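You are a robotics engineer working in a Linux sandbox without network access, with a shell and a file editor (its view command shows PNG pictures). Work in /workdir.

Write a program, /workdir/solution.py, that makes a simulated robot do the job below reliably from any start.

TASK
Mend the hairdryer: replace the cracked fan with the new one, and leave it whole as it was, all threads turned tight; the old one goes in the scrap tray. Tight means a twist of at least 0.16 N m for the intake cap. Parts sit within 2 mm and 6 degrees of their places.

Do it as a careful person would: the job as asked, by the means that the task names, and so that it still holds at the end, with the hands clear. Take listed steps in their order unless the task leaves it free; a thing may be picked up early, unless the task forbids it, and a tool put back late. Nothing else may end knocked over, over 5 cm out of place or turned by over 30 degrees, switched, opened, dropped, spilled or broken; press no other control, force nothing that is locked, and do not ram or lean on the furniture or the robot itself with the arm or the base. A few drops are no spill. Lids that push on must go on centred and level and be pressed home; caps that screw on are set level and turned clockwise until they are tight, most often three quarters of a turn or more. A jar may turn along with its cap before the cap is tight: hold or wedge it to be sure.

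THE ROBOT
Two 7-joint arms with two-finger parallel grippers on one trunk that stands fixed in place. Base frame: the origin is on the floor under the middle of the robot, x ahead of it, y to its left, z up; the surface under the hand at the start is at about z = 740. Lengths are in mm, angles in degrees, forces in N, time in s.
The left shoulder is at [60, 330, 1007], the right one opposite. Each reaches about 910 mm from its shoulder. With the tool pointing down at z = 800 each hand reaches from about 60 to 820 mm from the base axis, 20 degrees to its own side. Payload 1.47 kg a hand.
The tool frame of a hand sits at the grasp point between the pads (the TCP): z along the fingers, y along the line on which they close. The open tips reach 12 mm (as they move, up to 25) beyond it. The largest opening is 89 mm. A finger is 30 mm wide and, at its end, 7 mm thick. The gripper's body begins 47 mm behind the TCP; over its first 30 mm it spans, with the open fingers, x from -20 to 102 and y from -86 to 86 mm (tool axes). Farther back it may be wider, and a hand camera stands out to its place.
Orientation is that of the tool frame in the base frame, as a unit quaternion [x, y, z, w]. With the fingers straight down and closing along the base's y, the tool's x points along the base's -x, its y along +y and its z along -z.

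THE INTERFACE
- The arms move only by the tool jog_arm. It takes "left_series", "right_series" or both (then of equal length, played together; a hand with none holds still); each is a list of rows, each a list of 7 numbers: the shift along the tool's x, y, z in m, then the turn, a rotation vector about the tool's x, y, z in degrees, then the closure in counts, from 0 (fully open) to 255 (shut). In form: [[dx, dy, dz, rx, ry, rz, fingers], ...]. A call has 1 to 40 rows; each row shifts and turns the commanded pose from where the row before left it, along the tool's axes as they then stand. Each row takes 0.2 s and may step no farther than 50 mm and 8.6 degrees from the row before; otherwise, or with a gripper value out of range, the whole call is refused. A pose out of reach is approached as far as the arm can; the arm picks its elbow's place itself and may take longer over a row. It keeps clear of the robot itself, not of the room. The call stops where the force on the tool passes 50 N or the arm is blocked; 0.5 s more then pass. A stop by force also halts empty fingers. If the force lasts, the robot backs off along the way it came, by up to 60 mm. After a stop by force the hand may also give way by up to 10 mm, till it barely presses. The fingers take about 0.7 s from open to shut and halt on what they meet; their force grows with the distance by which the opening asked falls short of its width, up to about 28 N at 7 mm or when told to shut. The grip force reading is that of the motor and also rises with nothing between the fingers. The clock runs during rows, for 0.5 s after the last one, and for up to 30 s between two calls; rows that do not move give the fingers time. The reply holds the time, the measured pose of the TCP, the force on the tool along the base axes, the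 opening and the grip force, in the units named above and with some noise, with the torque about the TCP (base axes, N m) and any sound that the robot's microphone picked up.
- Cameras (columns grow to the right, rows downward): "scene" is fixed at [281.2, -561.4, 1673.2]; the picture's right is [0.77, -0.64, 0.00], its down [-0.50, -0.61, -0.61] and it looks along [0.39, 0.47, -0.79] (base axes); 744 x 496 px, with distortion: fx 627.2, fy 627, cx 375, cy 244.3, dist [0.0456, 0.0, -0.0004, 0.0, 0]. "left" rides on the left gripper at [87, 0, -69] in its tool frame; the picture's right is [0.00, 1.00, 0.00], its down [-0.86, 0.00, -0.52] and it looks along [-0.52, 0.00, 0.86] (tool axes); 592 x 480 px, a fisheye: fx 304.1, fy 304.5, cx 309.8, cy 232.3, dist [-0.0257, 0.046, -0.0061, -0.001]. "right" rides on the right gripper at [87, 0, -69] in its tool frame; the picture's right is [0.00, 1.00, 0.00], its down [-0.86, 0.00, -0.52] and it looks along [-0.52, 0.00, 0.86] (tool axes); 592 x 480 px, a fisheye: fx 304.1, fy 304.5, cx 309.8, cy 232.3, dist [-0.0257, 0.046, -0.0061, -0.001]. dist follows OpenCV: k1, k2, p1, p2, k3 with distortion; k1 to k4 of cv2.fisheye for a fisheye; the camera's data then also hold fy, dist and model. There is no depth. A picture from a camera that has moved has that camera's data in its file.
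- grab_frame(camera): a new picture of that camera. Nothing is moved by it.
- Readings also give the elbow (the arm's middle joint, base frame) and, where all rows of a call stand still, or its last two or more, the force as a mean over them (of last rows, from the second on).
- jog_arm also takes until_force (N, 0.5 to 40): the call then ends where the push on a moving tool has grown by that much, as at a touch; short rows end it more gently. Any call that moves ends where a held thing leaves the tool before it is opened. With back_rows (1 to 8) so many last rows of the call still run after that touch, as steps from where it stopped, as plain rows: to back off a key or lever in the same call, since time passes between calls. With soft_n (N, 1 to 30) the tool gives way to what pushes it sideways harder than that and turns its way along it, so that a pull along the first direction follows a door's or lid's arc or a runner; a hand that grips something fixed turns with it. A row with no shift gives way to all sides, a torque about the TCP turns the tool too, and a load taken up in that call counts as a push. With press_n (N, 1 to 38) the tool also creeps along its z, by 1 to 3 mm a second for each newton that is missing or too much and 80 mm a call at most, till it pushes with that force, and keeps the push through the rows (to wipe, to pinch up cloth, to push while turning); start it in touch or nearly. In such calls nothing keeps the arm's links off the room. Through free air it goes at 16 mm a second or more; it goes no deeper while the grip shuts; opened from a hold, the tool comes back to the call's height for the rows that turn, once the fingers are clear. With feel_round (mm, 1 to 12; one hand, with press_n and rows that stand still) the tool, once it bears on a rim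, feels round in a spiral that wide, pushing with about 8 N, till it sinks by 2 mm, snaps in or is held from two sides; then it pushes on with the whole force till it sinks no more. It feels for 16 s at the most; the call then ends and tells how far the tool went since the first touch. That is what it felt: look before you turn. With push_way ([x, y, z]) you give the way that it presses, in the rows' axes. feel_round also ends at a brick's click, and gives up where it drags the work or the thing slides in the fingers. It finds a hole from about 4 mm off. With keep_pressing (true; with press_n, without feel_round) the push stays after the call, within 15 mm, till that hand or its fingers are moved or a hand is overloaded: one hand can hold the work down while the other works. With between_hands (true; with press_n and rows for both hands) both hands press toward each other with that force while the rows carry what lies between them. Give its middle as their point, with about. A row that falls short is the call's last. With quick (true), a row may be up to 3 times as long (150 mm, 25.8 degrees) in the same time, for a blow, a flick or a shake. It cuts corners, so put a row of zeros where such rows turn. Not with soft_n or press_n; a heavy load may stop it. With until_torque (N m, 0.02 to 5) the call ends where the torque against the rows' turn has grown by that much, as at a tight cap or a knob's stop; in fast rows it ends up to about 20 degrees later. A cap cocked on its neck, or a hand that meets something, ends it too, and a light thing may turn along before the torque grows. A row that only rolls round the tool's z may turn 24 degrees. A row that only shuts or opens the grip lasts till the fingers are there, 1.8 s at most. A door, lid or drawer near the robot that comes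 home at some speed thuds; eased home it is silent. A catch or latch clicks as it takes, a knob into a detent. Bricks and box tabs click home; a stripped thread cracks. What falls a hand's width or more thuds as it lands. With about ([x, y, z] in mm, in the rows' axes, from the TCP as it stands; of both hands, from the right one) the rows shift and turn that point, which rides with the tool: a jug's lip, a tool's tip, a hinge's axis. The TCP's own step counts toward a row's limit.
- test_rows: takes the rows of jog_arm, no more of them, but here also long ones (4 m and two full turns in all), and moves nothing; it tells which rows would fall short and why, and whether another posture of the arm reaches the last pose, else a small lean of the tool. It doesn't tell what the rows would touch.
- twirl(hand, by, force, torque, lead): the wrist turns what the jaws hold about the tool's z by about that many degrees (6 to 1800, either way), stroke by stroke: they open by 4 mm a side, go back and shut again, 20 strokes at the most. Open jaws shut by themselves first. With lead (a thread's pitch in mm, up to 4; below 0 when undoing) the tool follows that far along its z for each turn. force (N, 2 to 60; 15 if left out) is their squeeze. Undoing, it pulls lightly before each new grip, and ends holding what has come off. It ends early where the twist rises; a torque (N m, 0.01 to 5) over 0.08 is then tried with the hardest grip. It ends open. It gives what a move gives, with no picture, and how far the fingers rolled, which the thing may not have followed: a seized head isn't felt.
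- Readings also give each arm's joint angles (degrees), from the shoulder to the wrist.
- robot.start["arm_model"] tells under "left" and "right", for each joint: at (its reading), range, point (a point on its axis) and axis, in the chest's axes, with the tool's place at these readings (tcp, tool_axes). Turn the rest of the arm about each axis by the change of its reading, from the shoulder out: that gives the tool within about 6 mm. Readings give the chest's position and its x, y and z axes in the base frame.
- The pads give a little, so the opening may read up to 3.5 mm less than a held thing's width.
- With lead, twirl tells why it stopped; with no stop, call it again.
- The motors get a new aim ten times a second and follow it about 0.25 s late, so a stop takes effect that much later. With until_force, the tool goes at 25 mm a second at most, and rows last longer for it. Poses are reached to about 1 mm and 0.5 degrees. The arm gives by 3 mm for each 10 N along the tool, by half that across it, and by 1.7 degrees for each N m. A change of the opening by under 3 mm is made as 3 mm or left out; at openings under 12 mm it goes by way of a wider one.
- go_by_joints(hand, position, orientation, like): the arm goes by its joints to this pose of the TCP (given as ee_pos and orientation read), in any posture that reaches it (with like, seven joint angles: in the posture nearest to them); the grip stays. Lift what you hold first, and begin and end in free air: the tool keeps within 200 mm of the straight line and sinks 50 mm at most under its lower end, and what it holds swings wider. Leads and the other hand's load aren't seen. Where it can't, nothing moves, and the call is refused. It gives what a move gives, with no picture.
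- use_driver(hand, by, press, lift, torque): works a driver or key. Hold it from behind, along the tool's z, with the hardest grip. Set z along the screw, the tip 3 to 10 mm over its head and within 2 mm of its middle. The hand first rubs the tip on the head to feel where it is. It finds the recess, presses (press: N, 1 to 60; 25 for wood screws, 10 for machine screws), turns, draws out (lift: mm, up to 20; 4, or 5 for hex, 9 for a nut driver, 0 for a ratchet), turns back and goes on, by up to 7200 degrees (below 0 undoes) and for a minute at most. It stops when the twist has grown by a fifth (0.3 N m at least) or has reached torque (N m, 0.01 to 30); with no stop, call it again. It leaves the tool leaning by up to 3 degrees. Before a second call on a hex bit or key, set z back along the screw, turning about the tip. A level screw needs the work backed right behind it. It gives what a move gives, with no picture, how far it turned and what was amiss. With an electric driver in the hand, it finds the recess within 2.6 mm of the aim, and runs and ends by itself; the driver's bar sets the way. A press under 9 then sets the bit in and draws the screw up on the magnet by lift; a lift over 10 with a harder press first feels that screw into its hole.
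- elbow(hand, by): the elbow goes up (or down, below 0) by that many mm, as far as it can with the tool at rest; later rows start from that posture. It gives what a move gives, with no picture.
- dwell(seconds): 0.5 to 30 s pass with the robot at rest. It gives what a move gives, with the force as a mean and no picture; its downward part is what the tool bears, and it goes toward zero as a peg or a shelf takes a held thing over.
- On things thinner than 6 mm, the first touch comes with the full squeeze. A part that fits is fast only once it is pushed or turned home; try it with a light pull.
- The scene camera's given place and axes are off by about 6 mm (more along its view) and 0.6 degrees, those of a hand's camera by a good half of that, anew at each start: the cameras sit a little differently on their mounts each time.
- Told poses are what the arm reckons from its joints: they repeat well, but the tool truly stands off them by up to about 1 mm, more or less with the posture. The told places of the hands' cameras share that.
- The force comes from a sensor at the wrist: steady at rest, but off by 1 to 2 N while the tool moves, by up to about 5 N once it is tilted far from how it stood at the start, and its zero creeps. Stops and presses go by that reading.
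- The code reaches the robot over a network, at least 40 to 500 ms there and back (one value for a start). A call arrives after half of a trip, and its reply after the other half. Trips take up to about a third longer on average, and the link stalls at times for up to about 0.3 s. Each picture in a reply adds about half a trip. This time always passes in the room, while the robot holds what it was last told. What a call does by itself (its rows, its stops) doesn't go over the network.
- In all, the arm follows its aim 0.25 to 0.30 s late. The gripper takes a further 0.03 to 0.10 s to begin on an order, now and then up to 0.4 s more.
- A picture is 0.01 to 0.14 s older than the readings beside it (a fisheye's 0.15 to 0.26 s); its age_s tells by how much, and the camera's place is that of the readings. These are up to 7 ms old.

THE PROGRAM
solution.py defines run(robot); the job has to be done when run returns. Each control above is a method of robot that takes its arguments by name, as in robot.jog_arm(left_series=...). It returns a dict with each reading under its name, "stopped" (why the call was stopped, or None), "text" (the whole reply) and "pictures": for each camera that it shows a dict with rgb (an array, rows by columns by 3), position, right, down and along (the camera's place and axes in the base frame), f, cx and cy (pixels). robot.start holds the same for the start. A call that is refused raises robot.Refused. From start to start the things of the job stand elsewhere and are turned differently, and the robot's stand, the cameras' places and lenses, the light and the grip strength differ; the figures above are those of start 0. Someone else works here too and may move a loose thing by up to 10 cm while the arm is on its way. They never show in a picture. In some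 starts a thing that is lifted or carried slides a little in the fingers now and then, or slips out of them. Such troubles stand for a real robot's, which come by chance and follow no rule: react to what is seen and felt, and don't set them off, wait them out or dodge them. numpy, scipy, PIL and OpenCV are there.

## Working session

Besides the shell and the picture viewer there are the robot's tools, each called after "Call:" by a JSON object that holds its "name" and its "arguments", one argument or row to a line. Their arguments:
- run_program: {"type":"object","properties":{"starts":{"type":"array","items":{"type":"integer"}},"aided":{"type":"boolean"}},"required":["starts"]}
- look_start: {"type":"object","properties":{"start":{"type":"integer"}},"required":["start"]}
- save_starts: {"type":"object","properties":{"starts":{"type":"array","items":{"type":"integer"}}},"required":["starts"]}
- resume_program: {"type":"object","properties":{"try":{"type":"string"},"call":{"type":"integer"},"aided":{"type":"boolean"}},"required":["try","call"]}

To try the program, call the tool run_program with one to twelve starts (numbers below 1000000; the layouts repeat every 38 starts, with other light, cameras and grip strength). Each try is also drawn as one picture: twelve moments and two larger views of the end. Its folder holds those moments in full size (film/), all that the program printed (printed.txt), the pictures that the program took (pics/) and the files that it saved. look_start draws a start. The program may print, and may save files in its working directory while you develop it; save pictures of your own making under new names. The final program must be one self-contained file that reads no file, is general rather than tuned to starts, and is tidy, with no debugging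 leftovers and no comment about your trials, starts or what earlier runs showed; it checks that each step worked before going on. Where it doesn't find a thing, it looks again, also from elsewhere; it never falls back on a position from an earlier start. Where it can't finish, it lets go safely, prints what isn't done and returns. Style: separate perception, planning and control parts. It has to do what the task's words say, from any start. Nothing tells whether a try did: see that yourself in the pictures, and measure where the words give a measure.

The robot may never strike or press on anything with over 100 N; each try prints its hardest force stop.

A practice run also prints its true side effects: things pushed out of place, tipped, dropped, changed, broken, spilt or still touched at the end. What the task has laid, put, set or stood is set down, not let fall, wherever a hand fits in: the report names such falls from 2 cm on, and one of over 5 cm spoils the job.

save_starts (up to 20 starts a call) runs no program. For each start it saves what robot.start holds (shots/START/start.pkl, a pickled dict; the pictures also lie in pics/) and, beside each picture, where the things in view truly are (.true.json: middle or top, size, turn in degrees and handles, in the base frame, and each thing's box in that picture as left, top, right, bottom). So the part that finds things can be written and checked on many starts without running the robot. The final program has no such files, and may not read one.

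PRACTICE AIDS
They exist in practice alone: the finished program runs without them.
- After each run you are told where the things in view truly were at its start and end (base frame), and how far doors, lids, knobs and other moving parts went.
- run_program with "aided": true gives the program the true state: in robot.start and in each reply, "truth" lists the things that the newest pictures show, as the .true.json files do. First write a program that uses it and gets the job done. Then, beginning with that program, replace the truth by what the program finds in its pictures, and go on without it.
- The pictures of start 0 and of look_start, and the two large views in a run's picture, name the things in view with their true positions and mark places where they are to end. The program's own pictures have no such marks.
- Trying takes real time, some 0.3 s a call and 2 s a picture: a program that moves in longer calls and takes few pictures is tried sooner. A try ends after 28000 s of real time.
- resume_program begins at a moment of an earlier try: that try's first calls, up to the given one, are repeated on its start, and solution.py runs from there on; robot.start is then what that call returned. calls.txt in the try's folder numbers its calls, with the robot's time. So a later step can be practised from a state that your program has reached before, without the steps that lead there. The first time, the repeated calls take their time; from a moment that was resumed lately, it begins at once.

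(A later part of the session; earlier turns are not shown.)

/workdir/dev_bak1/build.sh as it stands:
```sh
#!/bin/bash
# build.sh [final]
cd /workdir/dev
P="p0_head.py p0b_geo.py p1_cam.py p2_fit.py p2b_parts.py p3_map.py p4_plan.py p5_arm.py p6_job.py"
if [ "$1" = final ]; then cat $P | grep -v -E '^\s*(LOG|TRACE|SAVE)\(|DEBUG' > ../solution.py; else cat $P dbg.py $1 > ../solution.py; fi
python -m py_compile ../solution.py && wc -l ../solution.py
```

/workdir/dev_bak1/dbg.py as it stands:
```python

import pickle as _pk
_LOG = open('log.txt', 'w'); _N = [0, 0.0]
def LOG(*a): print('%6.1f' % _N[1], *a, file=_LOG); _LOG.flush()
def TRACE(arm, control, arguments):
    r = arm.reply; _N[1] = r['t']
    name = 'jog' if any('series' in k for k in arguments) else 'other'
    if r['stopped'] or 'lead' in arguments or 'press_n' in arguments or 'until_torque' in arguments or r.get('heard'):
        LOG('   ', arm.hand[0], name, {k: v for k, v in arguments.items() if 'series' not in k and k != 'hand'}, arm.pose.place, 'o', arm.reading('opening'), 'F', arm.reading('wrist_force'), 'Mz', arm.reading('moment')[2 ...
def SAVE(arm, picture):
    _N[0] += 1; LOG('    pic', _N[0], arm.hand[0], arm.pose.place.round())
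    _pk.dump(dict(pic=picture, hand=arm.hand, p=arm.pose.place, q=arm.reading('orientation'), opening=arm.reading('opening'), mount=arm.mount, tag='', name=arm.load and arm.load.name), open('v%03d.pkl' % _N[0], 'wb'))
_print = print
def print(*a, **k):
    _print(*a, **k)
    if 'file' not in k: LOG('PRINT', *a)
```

```bash
cd /workdir/dev && ls && wc -l main.py && cat build.sh && sed -n 1,420p main.py
```

```text
build.sh
data.py
dbg.py
ed.py
ev.sh
inj.py
lib.py
main.py
mont.py
mounts.pkl
old
pm.py
probe.py
rep.py
t20.py
t21.py
t22.py
t23.py
t24.py
t25.py
t26.py
t27.py
t28.py
vm.py
xlib.py
1258 main.py
#!/bin/bash
# build.sh [final | extra.py]
cd /workdir/dev
if [ "$1" = final ]; then grep -v -E '^\s*(LOG|TRACE|SAVE)\(|DEBUG' main.py > ../solution.py; else cat main.py dbg.py $1 > ../solution.py; fi
python -m py_compile ../solution.py && wc -l ../solution.py
"""Mend a hairdryer that stands nose down in a service stand: swap its cracked fan.

From the top, the dryer carries a screwed intake cap, a fan guard (with the lint
screen and the air filter on its pin) and the fan, which sits on the motor shaft.
Lengths are in mm, angles in degrees, forces in N; all in the robot's base frame.
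"""
from contextlib import suppress
from dataclasses import dataclass, field

import cv2
import numpy as np
from scipy import ndimage
from scipy.optimize import least_squares
from scipy.spatial.transform import Rotation

TABLE = 740.0
TIGHT = 0.24   # N m that the wrist has to read on the cap: the 0.16 asked for, and a margin
TRAY_SIZE = (150.0, 120.0)
UP = np.array([0.0, 0.0, 1.0])
DOWN = Rotation.from_quat([0, 1, 0, 0])    # the tool, pointing down
CAMERA_AT = np.array([86.7, 0.0, -69.7])   # in the tool's frame
DEBUG = []


@dataclass
class Pose:
    """A place and an orientation."""
    place: np.ndarray
    turn: Rotation = field(default_factory=Rotation.identity)

    def apply(self, points):
        return self.place + points @ self.turn.as_matrix().T

    def inverse(self):
        return Pose(-self.turn.inv().apply(self.place), self.turn.inv())

    def __mul__(self, other):
        return Pose(self.apply(other.place), self.turn * other.turn)

    @property
    def tilt(self):
        return np.degrees(np.arccos(np.clip(self.turn.apply(UP)[2], -1, 1)))

    @property
    def rest(self):
        """The tilt, to the nearest quarter turn."""
        return 90 * round(self.tilt / 90)


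def circle(radius, count):
    angle = np.linspace(0, 2 * np.pi, count, endpoint=False)
    return radius * np.c_[np.cos(angle), np.sin(angle), np.zeros(count)]


# ---------------------------------------------------------------------------
# Perception: cameras and colours
# ---------------------------------------------------------------------------

class View:
    """A hand camera's picture, with the camera placed by the tool's reading and a mount."""

    def __init__(self, picture, tool, opening, mount=None):
        self.lens = picture
        self.tool, self.opening = tool, opening
        self.told_axes = np.array([picture["right"], picture["down"], picture["along"]], float).T
        self.set_mount(np.zeros(6) if mount is None else mount)
        self.rgb = balance(picture["rgb"])
        self.masks = colour_masks(self.rgb)
        self.edges = edge_field(self.rgb)

    def set_mount(self, mount):
        """`mount` corrects the nominal camera: a shift and a rotation vector, in its own axes."""
        self.origin = self.tool.apply(CAMERA_AT) + self.told_axes @ mount[:3]
        self.axes = self.told_axes @ Rotation.from_rotvec(mount[3:], degrees=True).as_matrix()

    def _bend(self, angle):
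        k = self.lens["dist"]
        a2 = angle * angle
        return angle * (1 + a2 * (k[0] + a2 * (k[1] + a2 * (k[2] + a2 * k[3]))))

    def project(self, points):
        c = (points - self.origin) @ self.axes
        side = np.maximum(np.hypot(c[..., 0], c[..., 1]), 1e-9)
        scale = self._bend(np.minimum(np.arctan2(side, c[..., 2]), 1.6)) / side
        return np.stack([self.lens["cx"] + self.lens["f"] * c[..., 0] * scale,
                         self.lens["cy"] + self.lens["fy"] * c[..., 1] * scale], -1)

    def on_plane(self, pixels, z):
        """Where the rays through these pixels meet the level plane at height z."""
        pixels = np.asarray(pixels, float)
        x = (pixels[..., 0] - self.lens["cx"]) / self.lens["f"]
        y = (pixels[..., 1] - self.lens["cy"]) / self.lens["fy"]
        bent = np.maximum(np.hypot(x, y), 1e-9)
        angles = np.linspace(0, 1.6, 800)
        angle = np.interp(bent, self._bend(angles), angles)
        rays = np.stack([x * np.sin(angle) / bent, y * np.sin(angle) / bent, np.cos(angle)], -1) @ self.axes.T
        return self.origin + rays * ((z - self.origin[2]) / np.minimum(rays[..., 2:], -1e-3))

    def shows(self, points):
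        """Which points fall inside the picture, above the gripper's body."""
        x, y = np.moveaxis(self.project(points), -1, 0)
        return (x > 3) & (x < 588) & (y > 3) & (y < 432) & (np.hypot(x - self.lens["cx"], y - self.lens["cy"]) < 325)

    def sample(self, image, points):
        return sample(image, self.project(points))


def sample(image, pixels):
    """Interpolated values of an image at an array of pixels; zero outside of it."""
    flat = pixels.reshape(-1, 2).astype(np.float32)
    count = len(flat)
    flat = np.pad(flat, ((0, -count % 1024), (0, 0))).reshape(-1, 1024, 2)
    values = cv2.remap(image.astype(np.float32, copy=False), flat, None, cv2.INTER_LINEAR)
    return values.reshape((-1,) + image.shape[2:])[:count].reshape(pixels.shape[:-1] + image.shape[2:])


def balance(rgb):
    """Scale the channels so that the wooden table, which fills most of a picture, reads 1."""
    rgb = rgb.astype(np.float32) + 6
    top = rgb[:rgb.shape[0] * 3 // 5:3, ::3].reshape(-1, 3)
    warm = top[(top[:, 0] > 1.05 * top[:, 1]) & (top[:, 1] > 1.12 * top[:, 2]) & (top[:, 1] > 45)]
    return rgb / np.median(warm if len(warm) > 500 else top, axis=0)


def colour_masks(rgb):
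    """Masks of the colours that matter, from log ratios against the table's wood."""
    r, g, b = np.log(cv2.GaussianBlur(rgb, (0, 0), 1.0)).transpose(2, 0, 1)
    red, yellow = r - g, g - b
    wood = (np.abs(red) < 0.12) & (np.abs(yellow) < 0.17) & (g > -0.55) & (g < 0.45)
    return {"wood": wood,
            "other": ~wood,
            "orange": (red > 0.22) & (yellow > 0.1),
            "red": (red > 0.5) & (yellow > -0.37) & (yellow < 0),
            "magenta": (red > 0.3) & (yellow < -0.37),
            "blue": (red < -0.32) & (yellow < -0.33),
            "dark": (np.abs(red) < 0.27) & (yellow < 0.1) & (g < -0.55)}


def calibrate(views):
    """Find a hand camera's mount: the one under which the table's grain agrees in all views."""
    middle = np.mean([v.tool.place[:2] for v in views], axis=0)
    span = np.arange(-260.0, 261.0)
    grid = np.stack([*np.meshgrid(middle[0] + span, middle[1] + span), np.full((521, 521), TABLE)], -1)
    spread = np.array([4, 4, 4, 0.5, 0.5, 0.5, 0.2, 0.2])
    state = np.zeros(8)

    def grain(view):
        wood = view.sample(view.masks["wood"], grid) > 0.5
        grey = np.log(np.maximum(view.sample(view.rgb[..., 1], grid), 0.05))
        blur = lambda s: cv2.GaussianBlur(grey * wood, (0, 0), s) / (cv2.GaussianBlur(wood * 1.0, (0, 0), s) + 1e-6)
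        image = np.clip(128 + 1500 * (blur(1.2) - blur(7)) * wood, 0, 255).astype(np.uint8)
        return image, ndimage.binary_erosion(ndimage.binary_closing(wood, iterations=3), iterations=16)

    def gaps(state, pairs):
        for view in views:
            view.set_mount(state[:6])
        slope = np.radians(state[6:])

        def on_table(view, pixels):
            level = view.on_plane(pixels, TABLE)
            return view.on_plane(pixels, TABLE + ((level[:, :2] - middle) @ slope)[:, None])[:, :2]
        return np.vstack([on_table(a, pa) - on_table(b, pb) for a, pa, b, pb in pairs])

    for scale in (2.0, 0.6, 0.3):
        maps = [grain(view) for view in views]
        pairs = []
        for i, j in zip(*np.triu_indices(len(views), 1)):
            both = (maps[i][1] & maps[j][1]).astype(np.uint8)
            here = cv2.goodFeaturesToTrack(maps[i][0], 80, 0.03, 14, mask=both, blockSize=15)
            if here is None:
                continue
            flow = dict(winSize=(31, 31), maxLevel=2 if scale > 1 else 0)
            there = cv2.calcOpticalFlowPyrLK(maps[i][0], maps[j][0], here, None, **flow)[0]
            back = cv2.calcOpticalFlowPyrLK(maps[j][0], maps[i][0], there, None, **flow)[0]
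            good = np.linalg.norm(back - here, axis=2)[:, 0] < 0.7
            ends = [np.c_[p[good, 0] + middle + span[0], np.full(good.sum(), TABLE)] for p in (here, there)]
            pairs.append((views[i], views[i].project(ends[0]), views[j], views[j].project(ends[1])))
        if sum(len(pair[1]) for pair in pairs) < 30:
            return None
        state = least_squares(lambda s: np.r_[gaps(s, pairs).ravel() / scale, s / spread], state, loss="cauchy").x
        agreeing = np.count_nonzero(np.linalg.norm(gaps(state, pairs), axis=1) < 1.0)
    DEBUG.append((state, agreeing, sum(len(pair[1]) for pair in pairs), np.median(np.linalg.norm(gaps(state, pairs), axis=1))))
    return state[:6] if agreeing >= 30 else None


@dataclass(frozen=True)
class Shape:
    """A turned part, with heights from its foot."""
    solids: tuple   # (inner radius, outer radius, bottom, top)
    rings: tuple    # circular edges that show in a picture: (radius, height)


CAP = Shape(((0, 28.6, 0, 66), (0, 25, 66, 72)), ((28.6, 0), (28, 69), (26.2, 71), (24.7, 72)))
GUARD = Shape(((0, 23.5, 0, 30), (0, 20.2, 30, 56)), ((23.5, 0), (20.5, 31), (20.3, 41), (20.1, 56), (6.2, 56)))
FAN = Shape(((0, 18.8, 0, 13.6), (0, 7, 0, 21.7)),
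            ((18.8, 0.4), (18.8, 13.6), (17.3, 14), (7, 21.7), (3.2, 22), (17.3, 0), (7, 0), (3.2, 0)))
MOTOR = Shape(((0, 21, -6, 0), (0, 2.7, 0, 20)), ((21, 0),))


def edge_field(rgb):
    """Edge strength and direction (as a doubled angle), each edge scaled to a peak of about 1."""
    smooth = cv2.GaussianBlur(rgb, (0, 0), 0.7)
    dx, dy = (cv2.Scharr(smooth, cv2.CV_32F, *order) / 32 for order in ((1, 0), (0, 1)))
    xx, yy, xy = (dx * dx).sum(2), (dy * dy).sum(2), (dx * dy).sum(2)
    floor = (0.012 + 0.035 * cv2.blur(smooth.mean(2), (5, 5))) ** 2
    scale = cv2.dilate(xx + yy, np.ones((5, 5))) + floor
    return np.dstack([xx - yy, 2 * xy]) / scale[..., None]


def behind_gripper(view, points):
    """Which of these points the hand's own fingers hide from its camera."""
    to_tool = view.tool.inverse()
    eye = to_tool.apply(view.origin)
    rays = to_tool.apply(points) - eye
    hidden = np.zeros(points.shape[:-1], bool)
    for x in (15.0, 0.0, -15.0):
        along = (x - eye[0]) / np.minimum(rays[..., 0], -1e-3)
        y, z = (eye[k] + along * rays[..., k] for k in (1, 2))
        outside = np.abs(y) - view.opening / 2
        hidden |= (along < 1) & (z < 25) & (outside > -0.5) & (outside < 14 + 1.2 * np.maximum(-z - 5, 0))
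    return hidden


def outline(view, shape, pose):
    """Points on the edges of a shape that a view can see, in the shape's frame, and their tangents."""
    eye = pose.inverse().apply(view.origin)
    points, tangents = [], []
    for radius, height in shape.rings:
        ring = circle(1, int(20 + 2 * radius))
        points.append(radius * ring + UP * height)
        tangents.append(np.cross(UP, ring))
    for _, radius, bottom, top in shape.solids:
        if np.hypot(*eye[:2]) > 1.3 * radius:
            heights = np.arange(bottom + 2, top - 1, 3.0)
            for side in (-1, 1):
                angle = np.arctan2(eye[1], eye[0]) + side * np.arccos(radius / np.hypot(*eye[:2])) + 0 * heights
                points.append(np.c_[radius * np.cos(angle), radius * np.sin(angle), heights])
                tangents.append(np.tile(UP, (len(heights), 1)))
    points, tangents = np.vstack(points), np.vstack(tangents)
    rays = (eye - points) / np.linalg.norm(eye - points, axis=1, keepdims=True)
    path = points[:, None] + rays[:, None] * np.arange(1.0, 80.0)[:, None]
    across, height = np.hypot(path[..., 0], path[..., 1]), path[..., 2]
    hidden = behind_gripper(view, pose.apply(points)) | ~view.shows(pose.apply(points))
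    for inner, outer, bottom, top in shape.solids:
        hidden |= ((across > inner - 0.01) & (across < outer - 0.3) & (height > bottom) & (height < top - 0.3)).any(1)
    return points[~hidden], tangents[~hidden]


def fit(view, shape, pose, spread):
    """Move a shape till its outline lies on a picture's edges; returns its pose and the match, up to 1.

    `spread` is how far off `pose` may be: shifts along and turns about its own x, y, z and x, y.
    """
    random = np.random.default_rng(0)
    spread = np.array(spread, float)
    middle = UP * np.mean([height for _, height in shape.rings])
    mean, cover = np.zeros(5), np.diag(spread ** 2)

    def moved(states):
        turn = Rotation.from_rotvec(np.c_[states[:, 3:], np.zeros(len(states))], degrees=True)
        return states[:, :3] + middle - turn.apply(middle), turn

    for _ in range(14):
        shifts, turns = moved(mean[None])
        found = pose * Pose(shifts[0], turns[0])
        points, tangents = outline(view, shape, found)
        if len(points) < 25:
            return pose, 0.0
        here = view.project(found.apply(points))
        step = view.project(found.apply(points + 0.1 * tangents)) - here
        doubled = 2 * np.arctan2(step[:, 1], step[:, 0]) + np.pi
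        states = random.multivariate_normal(mean, cover, 300, method="eigh")
        states[0] = mean
        shifts, turns = moved(states)
        pixels = view.project(pose.apply(shifts[:, None] + points @ turns.as_matrix().transpose(0, 2, 1)))
        scatter = np.sqrt(np.mean((pixels - here) ** 2))
        edges = view.edges if scatter < 2 else cv2.GaussianBlur(view.edges, (0, 0), scatter / 4)
        values = sample(edges, pixels)
        match = (values[..., 0] * np.cos(doubled) + values[..., 1] * np.sin(doubled)).mean(1)
        elite = states[np.argsort(-match)[:24]]
        mean, cover = elite[:12].mean(0), 1.2 * np.cov(elite.T) + 0.15 * cover
    return found, float(match[0])


@dataclass(eq=False)
class Part:
    name: str
    shape: Shape
    colour: str
    grip: float         # the TCP's height over its foot when it is held
    seat: float         # its foot's height in its place on the dryer
    entry: float        # its foot's height when it just clears what is under it there
    pose: Pose = None   # of its foot; None while it is held or lost
    handled: bool = False

    @property
    def width(self):
        return 2 * max(solid[1] for solid in self.shape.solids)

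    @property
    def height(self):
        return max(solid[3] for solid in self.shape.solids)

    @property
    def middle(self):
        return self.pose.apply(UP * self.height / 2)

    @property
    def top(self):
        tilt = np.radians(self.pose.tilt)
        return self.middle[2] + (self.height * abs(np.cos(tilt)) + self.width * np.sin(tilt)) / 2

    def rise(self, rest):
        """The height of its middle over the floor when it stands (rest 0), lies (90) or stands on its head (180)."""
        return (self.width if abs(rest) == 90 else self.height) / 2

    def resting(self, place, rest=0, heading=0):
        """Its pose when it rests over this place of a floor."""
        turn = Rotation.from_euler("yz", [rest, heading], degrees=True)
        return Pose(place + UP * self.rise(rest), turn) * Pose(-UP * self.height / 2)


def right_way_round(view, cap, pose):
    """The cap's outline fits either way round; but its top is a light mesh and its foot a black hollow."""
    eye = pose.inverse().apply(view.origin)
    end = UP * (cap.height if eye[2] > cap.height / 2 else 0)
    if abs(eye[2] - cap.height / 2) - cap.height / 2 < 0.3 * np.linalg.norm(eye - end):
        return pose
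    face = pose.apply(end + np.vstack([circle(radius, 24) for radius in (5, 10, 15, 19)]))
    if not view.shows(face).all() or (view.sample(view.rgb[..., 1], face).mean() > 0.3) == (end[2] > 0):
        return pose
    return pose * Pose(UP * cap.height, DOWN)


def recognise(view, part, guess, spread):
    """Fit a part near a guess: its pose and match if both outline and colour agree, else None and 0."""
    pose, match = fit(view, part.shape, guess, spread)
    if match < 0.26:
        return None, 0.0
    corners = np.rint(view.project(pose.apply(outline(view, part.shape, pose)[0]))).astype(np.int32)
    inside = cv2.fillConvexPoly(np.zeros(view.rgb.shape[:2], np.uint8), cv2.convexHull(corners), 1) > 0
    return (pose, match) if view.masks[part.colour][inside].mean() > 0.25 else (None, 0.0)


def locate(view, part, guess, by, tilt=0):
    """Recognise a part that rests on a floor, within about this distance and tilt of a guess."""
    spread = [0, by, by, 1.5 * by, 0] if guess.rest == 90 else [by, by, 0, tilt, tilt]
    pose, match = recognise(view, part, guess, spread)
    return right_way_round(view, part, pose) if pose and part.shape is CAP else pose, match


def best(matches):
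    """Of (pose, match) pairs, the one with the highest match."""
    return max(matches, key=lambda pair: pair[1], default=(None, 0.0))


def blobs(view, part):
    """Rough places of the patches that have a part's colour and about its size."""
    mask = cv2.morphologyEx(view.masks[part.colour].astype(np.uint8), cv2.MORPH_CLOSE, np.ones((5, 5)))
    for contour in cv2.findContours(mask, cv2.RETR_LIST, cv2.CHAIN_APPROX_SIMPLE)[0]:
        moments = cv2.moments(cv2.convexHull(contour))
        if moments["m00"] > 60:
            pixel = np.array([moments["m10"], moments["m01"]]) / moments["m00"]
            place = view.on_plane(pixel, TABLE + 0.7 * part.height)
            area = moments["m00"] * (np.linalg.norm(place - view.origin) / view.lens["f"]) ** 2
            if 0.2 < area / part.width ** 2 < 3 and view.shows(place) and not behind_gripper(view, place):
                yield place


# ---------------------------------------------------------------------------
# Perception: the table seen from above
# ---------------------------------------------------------------------------

CELL = 5.0
GRID = np.stack(np.meshgrid(np.arange(150, 1000, CELL), np.arange(-700, 700, CELL), indexing="ij"), -1)


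def at(chart, places):
    """The values of a chart on GRID at these places."""
    index = np.rint((places[..., :2] - GRID[0, 0]) / CELL).astype(int)
    return chart[tuple(np.clip(index[..., k], 0, chart.shape[k] - 1) for k in (0, 1))]


def distances(place):
    return np.linalg.norm(GRID - place[:2], axis=-1)


def disc(radius):
    size = 2 * int(round(radius / CELL)) + 1
    return cv2.getStructuringElement(cv2.MORPH_ELLIPSE, (size, size))


def votes(views, z, *colours):
    """For each cell at height z: how many views show each of these colours there."""
    points = np.dstack([GRID, np.full(GRID.shape[:2], z)])
    counts = np.zeros((len(colours),) + GRID.shape[:2], np.float32)
    for view in views:
        pixels, clear = view.project(points), view.shows(points) & ~behind_gripper(view, points)
        counts += [clear * sample(view.masks[colour], pixels) for colour in colours]
    return counts


def peak(chart, kernel):
    """The place where a chart's mean under a kernel is highest, and that mean."""
    mean = cv2.filter2D(chart, -1, kernel.astype(np.float32) / kernel.sum(), borderType=cv2.BORDER_CONSTANT)
    return GRID[mean >= mean.max() - 1e-3][0].copy(), float(mean.max())


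def find_dryer(views, cap):
    """The axis of the dryer: a magenta body under the black cap."""
    low, high = votes(views, TABLE + 95, "magenta", "wood"), votes(views, TABLE + 155, "dark", "wood")
    place = peak(np.minimum(low[0] - low[1], high[0] - high[1]), disc(25))[0]
    pose = best(locate(view, cap, Pose(np.r_[place, cap.seat]), 6) for view in views)[0]
    return pose.place[:2] if pose else None


def find_tray(views):
    """The middle of the red scrap tray."""
    red, wood = votes(views, TABLE + 18, "red", "wood")
    most, middle = 0.3, None
```

```bash
cd /workdir/dev && sed -n 420,850p main.py
```

```text
    most, middle = 0.3, None
    for angle in range(0, 180, 15):
        corners = cv2.boxPoints(((20, 20), tuple(np.array(TRAY_SIZE) / CELL), angle))
        kernel = cv2.fillConvexPoly(np.zeros((41, 41), np.uint8), np.rint(corners).astype(np.int32), 1)
        place, count = peak(red - wood, kernel)
        if count > most:
            most, middle = count, place
    return middle


def chart_table(views):
    """Where the table is bare, and the height of what stands on it."""
    wood, other = votes(views, TABLE, "wood", "other")
    bare = ndimage.binary_opening((wood > 1.5) | (wood > other), disc(10))
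    for view in views:
        pixels = np.stack(np.meshgrid(*map(np.arange, view.rgb.shape[1::-1])), -1)
        view.masks["raised"] = view.masks["magenta"] | (view.masks["other"] & at(bare, view.on_plane(pixels, TABLE)))
    heights = np.where(bare, TABLE, TABLE + 4).astype(np.float32)
    for z in np.arange(TABLE + 8, TABLE + 125, 8):
        wood, raised = votes(views, z, "wood", "raised")
        solid = ndimage.binary_opening((wood < 0.5) & (raised > 1.5), np.ones((2, 2)))
        heights[ndimage.binary_dilation(solid)] = z + 6
    # What hides a broad stretch of the table is the instruction card, which leans back from its foot.
    broad = ndimage.binary_erosion(~bare, disc(90), border_value=1) & (GRID[..., 0] > 600)
    broad = ndimage.binary_dilation(broad, disc(10), iterations=11, mask=~bare)
    lean = cv2.dilate(np.cumsum(broad, axis=0).astype(np.float32), np.ones((1, 11))) * CELL * 2.2
    return bare, np.maximum(heights, TABLE + np.minimum(lean, 275))


class Bench:
    """What is known of the table: its fixed things, the tray and the parts."""

    def __init__(self, views, axis, tray, parts):
        self.bare, self.fixed = chart_table(views)
        self.axis, self.tray, self.parts = axis, tray, parts
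        self.tried = []   # grasps made or attempted; a new attempt prefers another
        self.fixed[distances(axis) < 34] = TABLE + 140
        self.fixed[distances(axis) < 10] = TABLE + 160

    def in_tray(self, place):
        return np.linalg.norm(place[:2] - self.tray) < 60

    def floor(self, place):
        """The point of the table, or of the tray's floor or the stand's plate, under a place."""
        return np.r_[place[:2], TABLE + (4 if self.in_tray(place) or not at(self.bare, place) else 0)]

    def erase(self, part):
        """Take a loose part out of the chart of fixed things."""
        under = (distances(part.middle) < part.width / 2 + 14) & (self.fixed < TABLE + 50)
        self.bare[under], self.fixed[under] = True, TABLE

    def on_dryer(self, part):
        return part.pose.place[2] > TABLE + 100

    def possible(self, view, part, place):
        """Whether a lost part may be at a place, which is not in line with another part of its colour."""
        ray = (place - view.origin) / np.linalg.norm(place - view.origin)
        alike = [other for other in self.parts if other is not part and other.pose and other.colour == part.colour]
        return (300 < place[0] < 900 and abs(place[1]) < 600 and np.linalg.norm(place[:2] - self.axis) > 50
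                and at(self.fixed, place) < TABLE + 130
                and all(np.linalg.norm(np.cross(other.middle - place, ray)) > 0.7 * other.width for other in alike))

    def identify(self, view, part, place):
        """The best match for a part at about this place; one that has been handled may lean or have tipped over."""
        floor = self.floor(place)
        guesses = [(part.resting(floor), 0, 1.0)]
        if part.handled:
            propped = floor + UP * 0.08 * part.width
            guesses += [(part.resting(floor, 180), 0, 0.95), (part.resting(propped), 15, 0.75),
                        (part.resting(propped, 180), 15, 0.82)]
            guesses += [(part.resting(floor, 90, heading), 0, 0.85) for heading in range(0, 360, 30)]
        matches = []
        for guess, tilt, odds in guesses:
            pose, match = locate(view, part, guess, 0.18 * part.width, tilt)
            if pose and self.possible(view, part, pose.apply(UP * part.height / 2)):
                matches.append((pose, match * odds))
        LOG("identify", part.name, place.round(), *[f"{p.tilt:.0f}:{m:.2f}" for p, m in sorted(matches, key=lambda x: -x[1])[:4]])
        return best(matches)

    def search(self, view, part):
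        """The matches for a part anywhere on the table in a view."""
        return [self.identify(view, part, place) for place in blobs(view, part) if self.possible(view, part, place)]

    def heights(self, margin=0, without=None):
        """The chart of everything, each thing widened by a margin."""
        chart = self.fixed.copy()
        rim = distances(self.tray)
        chart[(rim > 55) & (rim < 97)] = np.maximum(chart[(rim > 55) & (rim < 97)], TABLE + 28)
        chart[rim <= 55] = TABLE + 4
        for part in self.parts:
            if part.pose and part is not without:
                ends = part.pose.apply(np.outer([0, 0.5, 1], UP * part.height))
                under = np.min([distances(end) for end in ends], axis=0) < part.width / 2 + 2
                chart[under] = np.maximum(chart[under], part.top)
        return cv2.dilate(chart, disc(margin))


# ---------------------------------------------------------------------------
# Planning: stances, free spots and routes
# ---------------------------------------------------------------------------

SIDE = {"left": 1, "right": -1}
EASY_ROLL = 45
LEANS = (-30, 60)   # how far the tool can lean near the table, camera down and camera up


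@dataclass
class Stance:
    """A tool pose, with a yaw that counts whole turns so that the wrist stays within its range."""
    place: np.ndarray
    yaw: float
    lean: Rotation = field(default_factory=Rotation.identity)

    @property
    def pose(self):
        return Pose(self.place, Rotation.from_euler("z", self.yaw, degrees=True) * DOWN * self.lean)

    def shifted(self, by):
        return Stance(self.place + by, self.yaw, self.lean)

    def at_height(self, z):
        return self.shifted(UP * (z - self.place[2]))

    def unleaned(self):
        """The same stance without a great lean, which would bend the wrist the wrong way in a turn."""
        return Stance(self.place, self.yaw) if self.lean.magnitude() > np.radians(26) else self

    def toward(self, other, share):
        lean = self.lean * Rotation.from_rotvec((self.lean.inv() * other.lean).as_rotvec() * share)
        return Stance(self.place + (other.place - self.place) * share, self.yaw + (other.yaw - self.yaw) * share, lean)

    def steps_to(self, other, step):
        turn = abs(other.yaw - self.yaw) + np.degrees((self.lean.inv() * other.lean).magnitude())
        count = int(np.ceil(max(np.linalg.norm(other.place - self.place) / step, turn / 8)))
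        return [self.toward(other, (k + 1) / count) for k in range(count)]


def shoulder(hand):
    return np.array([60.0, 330.0 * SIDE[hand], 1007.0])


def yaw_for(hand, place, roll):
    """The yaw at which the wrist is rolled this far from the line to the shoulder; it rolls from 25 to 335."""
    x, y = place[:2] - shoulder(hand)[:2]
    return np.degrees(np.arctan2(y, x)) + SIDE[hand] * roll


def upright(hand, place, roll=EASY_ROLL):
    return Stance(np.array(place, float), yaw_for(hand, np.array(place), roll))


def lookouts(hand):
    """Stances that overlook a hand's half of the table from several sides; it rests at the first."""
    return [upright(hand, (x, y * SIDE[hand], TABLE + z), roll) for x, y, z, roll in
            ((480, 420, 290, 45), (570, 260, 260, 35), (540, 120, 260, 115), (480, 190, 300, 185))]


def reaches(hand, stance):
    """Whether a stance is in easy reach; the tool may lean far sideways, but not along the arm."""
    wrist = stance.pose.apply(-230 * UP) - shoulder(hand)
    out = stance.place[:2] - shoulder(hand)[:2]
    along = stance.pose.turn.apply(UP)[:2] @ out / np.linalg.norm(out)
    return (np.linalg.norm(wrist) < 708 and np.hypot(*wrist[:2]) > 270 and abs(along) < 0.42
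            and stance.place[1] * SIDE[hand] > -170)


def hull(opening):
    """Points on the undersides of the fingers, the gripper, its camera and the wrist, in the tool's frame."""
    half = opening / 2
    faces = [(-15, 15, half, half + 8, 24), (-15, 15, half, half + 18, 5), (-12, 12, half, half + 42, -25),
             (-24, 24, 0, 60, -47), (50, 104, 0, 20, -47), (-70, 122, 0, 24, -95), (-45, 45, 0, 50, -100),
             (-55, 55, 0, 25, -150), (-25, 25, 0, 55, -150), (-70, 70, 0, 60, -230)]
    spaced = lambda low, high: np.linspace(low, high, int((high - low) / 14) + 2)
    return np.array([(x, side * y, z) for x0, x1, y0, y1, z in faces
                     for x in spaced(x0, x1) for y in spaced(y0, y1) for side in (-1, 1)])


def clearance(chart, points, stance):
    """How far these points of the hand stay above a chart."""
    places = stance.pose.apply(points)
    return (places[:, 2] - at(chart, places)).min()


def roomiest(bench, hand, part, choices):
    """Of (stance, cost) choices for a hand round a part: the one with the most room for its cost, and its merit."""
    points = np.vstack([hull(part.width + 27), hull(part.width + 8)])
    charts = {margin: bench.heights(margin, without=part) for margin in (0, 5, 10, 15, 20, 30)}
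    charts[-20] = cv2.erode(charts[0], disc(5)) - 8   # a last resort: the chart errs on the safe side
    rated = []
    for stance, cost in choices:
        if reaches(hand, stance) and reaches(hand, stance.unleaned().shifted(UP * (part.height + 45))):
            rated += [(stance, room - cost) for room in charts if clearance(charts[room], points, stance) > -0.5]
    return max(rated, key=lambda item: item[1], default=(None, -np.inf))


def plan_look(bench, hands, part):
    """The hand and stance for a close, unhindered look at a loose part's end face; earlier hands are preferred."""
    wide, narrow, points = bench.heights(30), bench.heights(without=part), hull(89)
    choices = []
    for rank, hand in enumerate(hands):
        out = part.middle[:2] - shoulder(hand)[:2]
        spot = np.r_[shoulder(hand)[:2] + out * min(1, 650 / np.linalg.norm(out)), TABLE + 90]
        for roll in range(EASY_ROLL, 335, 45):
            stance = upright(hand, spot, roll)
            stance = stance.shifted(UP * max(0, 20 - clearance(wide, points, stance)))
            sight = np.linspace(part.middle, stance.pose.apply(CAMERA_AT), 20)
            ray = part.pose.turn.inv().apply(sight[-1] - sight[0])
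            cost = np.linalg.norm(ray) - 0.7 * abs(ray[2]) + 15 * np.sum(at(narrow, sight) > sight[:, 2])
            if reaches(hand, stance):
                choices.append((cost + 0.15 * roll + 80 * rank, hand, stance))
    return min(choices, key=lambda choice: choice[0], default=(0, None, None))[1:]


def slant(hold):
    """The angle by which a held part's top is turned from the wrist toward the camera."""
    x, _, z = hold.turn.apply(UP)
    return np.degrees(np.arctan2(x, -z))


def next_rest(hold):
    """The most upright way in which a held part can be put down."""
    return next((rest for rest in (0, 90, -90, 180) if LEANS[0] - 8 < slant(hold) - rest < LEANS[1] + 8), -180)


def plan_grasp(bench, hand, part):
    """The stance in which to take a loose part. The tool leans for reach or room, or to turn a tipped part up."""
    tipped = part.pose.rest
    floor = part.middle - UP * part.rise(tipped)
    rolls = range(30, 335, 15)
    if tipped == 90:
        x, y, _ = part.pose.turn.apply(UP)
        along = (np.degrees(np.arctan2(y, x)) - yaw_for(hand, floor, 0)) * SIDE[hand] % 180
        rolls = [roll for roll in (along, along + 180) if 30 <= roll <= 330]
    choices = []
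    for lean in (0, -12, 12, -24, 24, 45) + (LEANS[:1] if tipped else ()):
        sin, cos = abs(np.sin(np.radians(lean))), np.cos(np.radians(lean))
        if tipped:
            pad, height = np.array([0, 0, 10]), max(part.rise(tipped), 14 * cos + 15 * sin + 2)
        else:
            pad, height = np.array([-lean / 3, 0, 24]), part.grip - 24 + (15 - abs(lean) / 3) * sin
        for roll in rolls:
            stance = upright(hand, floor + UP * height, roll)
            stance.lean = Rotation.from_euler("y", lean, degrees=True)
            stance = stance.shifted(-stance.pose.turn.apply(pad))
            turns_up = lean in LEANS and abs(next_rest(stance.pose.inverse() * part.pose)) < tipped
            cost = -22 if turns_up else 15 + abs(lean) / 2 if lean else 0
            cost += 20 * sum(len(stance.steps_to(tried, 10)) < 3 for tried in bench.tried)
            choices.append((stance, cost + 0.06 * abs(roll - EASY_ROLL)))
    return roomiest(bench, hand, part, choices)


def placing(hand, part, hold, place, roll):
    """The stance that rests a held part on a place, upright if its hold allows that."""
    rest = next_rest(hold)
    axis = Rotation.from_euler("y", -rest, degrees=True).apply(-UP)
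    lean = Rotation.align_vectors([axis], [hold.turn.apply(UP)])[0]
    stance = Stance(place + UP * part.rise(rest), yaw_for(hand, place, roll), lean)
    return stance.shifted(-stance.pose.turn.apply(hold.apply(UP * part.height / 2)))


def plan_roll(bench, hand, part, hold, place):
    """The roll with which to set a held part down."""
    rolls = {roll: placing(hand, part, hold, place, roll) for roll in range(30, 335, 15)}
    easy = EASY_ROLL if abs(slant(hold)) < 26 else 90
    stance = roomiest(bench, hand, part, [(rolls[roll], 0.06 * abs(roll - easy)) for roll in rolls])[0]
    return next((roll for roll in rolls if rolls[roll] is stance), easy)


def plan_spot(bench, hands, near, wanted):
    """A place on the bare table that these hands reach, with the room wanted round it if there is as much."""
    room = ndimage.distance_transform_edt(bench.heights() <= TABLE) * CELL
    merit = np.minimum(room, wanted) - 0.15 * distances(near)
    for hand in hands:
        reach = distances(shoulder(hand))
        merit[(reach < 420) | (reach > 665) | (GRID[..., 1] * SIDE[hand] < -130) | (np.abs(GRID[..., 1]) > 420)] = -np.inf
    return np.r_[GRID.reshape(-1, 2)[merit.argmax()], TABLE]


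def plan_route(chart, points, start, goal, lowest):
    """Stances from start to goal that rise once, over all that is in the way, and come down again."""
    way = [start]
    for stance in (start.unleaned(), goal.unleaned(), goal):
        way += way[-1].at_height(0).steps_to(stance.at_height(0), 25)
    need = np.array([max(stance.place[2] + 20 - clearance(chart, points, stance), lowest) for stance in way])
    need[0], need[-1] = max(need[0], start.place[2]), max(need[-1], goal.place[2])
    need = ndimage.maximum_filter1d(np.minimum(np.maximum.accumulate(need), np.maximum.accumulate(need[::-1])[::-1]), 3)
    return [stance.at_height(z) for stance, z in zip(way, need)] + [goal]


# ---------------------------------------------------------------------------
# Control: one arm
# ---------------------------------------------------------------------------

class Mishap(Exception):
    """A step went wrong in a way that a new attempt may mend."""


class Stuck(Exception):
    """The job cannot go on."""


class Arm:
    def __init__(self, robot, hand):
        self.robot, self.hand = robot, hand
        self.reply = robot.start
        self.closure = 0
        self.mount = None
        self.load, self.hold = None, None   # the part in the fingers, and its pose in the tool's frame
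        self.aim = self.stance()

    def reading(self, name):
        return self.reply[f"{self.hand}_{name}"]

    @property
    def pose(self):
        return Pose(np.array(self.reading("ee_pos"), float), Rotation.from_quat(self.reading("orientation")))

    def stance(self):
        """The measured pose, with the whole turns of its yaw taken from the wrist joint."""
        pose = self.pose
        x, y, z, w = (pose.turn * DOWN.inv()).as_quat()
        wound = yaw_for(self.hand, pose.place, self.reading("joint angles")[6] + 180)
        stance = Stance(pose.place, wound + (np.degrees(2 * np.arctan2(z, w)) - wound + 180) % 360 - 180)
        stance.lean = stance.pose.turn.inv() * pose.turn
        return stance

    def placing(self, place, roll):
        return placing(self.hand, self.load, self.hold, place, roll)

    def call(self, control, **arguments):
        """Run a control; returns why it stopped, or an empty text."""
        try:
            self.reply = control(**arguments)
        except self.robot.Refused as refusal:
            raise Mishap(f"a move was refused: {refusal}") from refusal
        stopped = self.reply["stopped"] or ""
        TRACE(self, control, arguments)
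        if stopped:
            self.aim = self.stance()
        if self.load and ("left the tool" in stopped or self.reading("opening") < self.load.width - 9):
            lost, self.load = self.load, None
            raise Mishap(f"the {lost.name} slipped out of the fingers")
        if self.load and "thud" in str(self.reply.get("heard")):
            raise Mishap("something was heard to fall")
        return stopped

    def jog(self, rows, **options):
        rows = [[*map(float, row), int(self.closure)] for row in rows]
        return self.call(self.robot.jog_arm, **{f"{self.hand}_series": rows}, **options)

    def follow(self, way, step, **options):
        """Move through these stances and come to rest; returns why the arm stopped short, if it did."""
        stances = [self.aim]
        for stance in way:
            stances += stances[-1].steps_to(stance, step)
        stances += [stances[-1]] * 2
        for first in range(0, len(stances) - 1, 40):
            batch = stances[first:first + 41]
            moves = [a.pose.inverse() * b.pose for a, b in zip(batch, batch[1:])]
            self.aim = batch[-1]
            stopped = self.jog([np.r_[m.place / 1000, m.turn.as_rotvec(degrees=True)] for m in moves], **options)
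            if stopped:
                return stopped
        self.aim = self.aim.toward(self.stance(), 0.5 if self.miss(self.aim) < 3 else 1)
        return ""

    def miss(self, stance):
        return np.linalg.norm(self.pose.place - stance.place)

    def move(self, *way, step=25):
        """Move through free air; a small miss, as is left over from pressing on something, is made up for."""
        stopped = self.follow(way, step)
        if not stopped and 5 < self.miss(way[-1]) < 20:
            LOG("correct", self.pose.place, way[-1].place.round())
            stopped = self.follow(way[-1:], step)
        if stopped or self.miss(way[-1]) > 10:
            LOG("short", self.pose.place, way[-1].place.round(), round(way[-1].yaw), way[-1].lean.as_rotvec(degrees=True).round(), self.reading("joint angles"))
            raise Mishap(stopped or f"the {self.hand} hand fell {self.miss(way[-1]):.0f} mm short")

    def feel(self, stance, force):
        """Move slowly till the tool meets this force; tells whether it did."""
        return bool(self.follow([stance], 2.5, until_force=force))

    def press(self, **search):
        """Bear down lightly on the held part, feeling round for its way if asked to."""
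        self.jog(np.zeros((4, 6)), press_n=6, **search)
        self.aim = self.stance()

    def tighten(self, twist):
        """Turn the gripped thing clockwise, a degree at a time, up to a twist; returns the most that was read."""
        slack, most = self.reading("moment")[2], 0.0
        for _ in range(30):
            self.jog([[0, 0, 0, 0, 0, 1], np.zeros(6), np.zeros(6)])
            most = max(most, self.reading("moment")[2] - slack)
            LOG("twist", round(self.reading("moment")[2] - slack, 2))
            if most >= twist:
                break
        self.aim = self.stance()
        return most

    def twirl(self, **arguments):
        stopped = self.call(self.robot.twirl, hand=self.hand, force=30, **arguments)
        self.aim = self.stance()
        return stopped

    def open(self, width):
        self.load = None
        self.closure = int(np.clip((88.8 - width) / 0.348, 0, 255))
        self.jog(np.zeros((1, 6)))

    def shut(self):
        self.closure = 255
        self.jog(np.zeros((1, 6)))

    def tuck_elbow(self):
        """Raise the elbow if it has swung out sideways."""
        upper, whole = (point - shoulder(self.hand) for point in (np.array(self.reading("elbow")), self.pose.place))
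        if abs(upper[0] * whole[1] - upper[1] * whole[0]) > 70 * np.hypot(*whole[:2]):
            self.call(self.robot.elbow, hand=self.hand, by=150)
            self.aim = self.stance()

    def sweep(self, way):
        """A long move, in stretches, with the elbow kept up."""
        for first in range(0, len(way), 9):
            self.tuck_elbow()
            self.move(*way[first:first + 9])

    def look(self):
        picture = self.robot.grab_frame(camera=self.hand)["pictures"][self.hand]
        SAVE(self, picture)
        return View(picture, self.pose, self.reading("opening"), self.mount)
```

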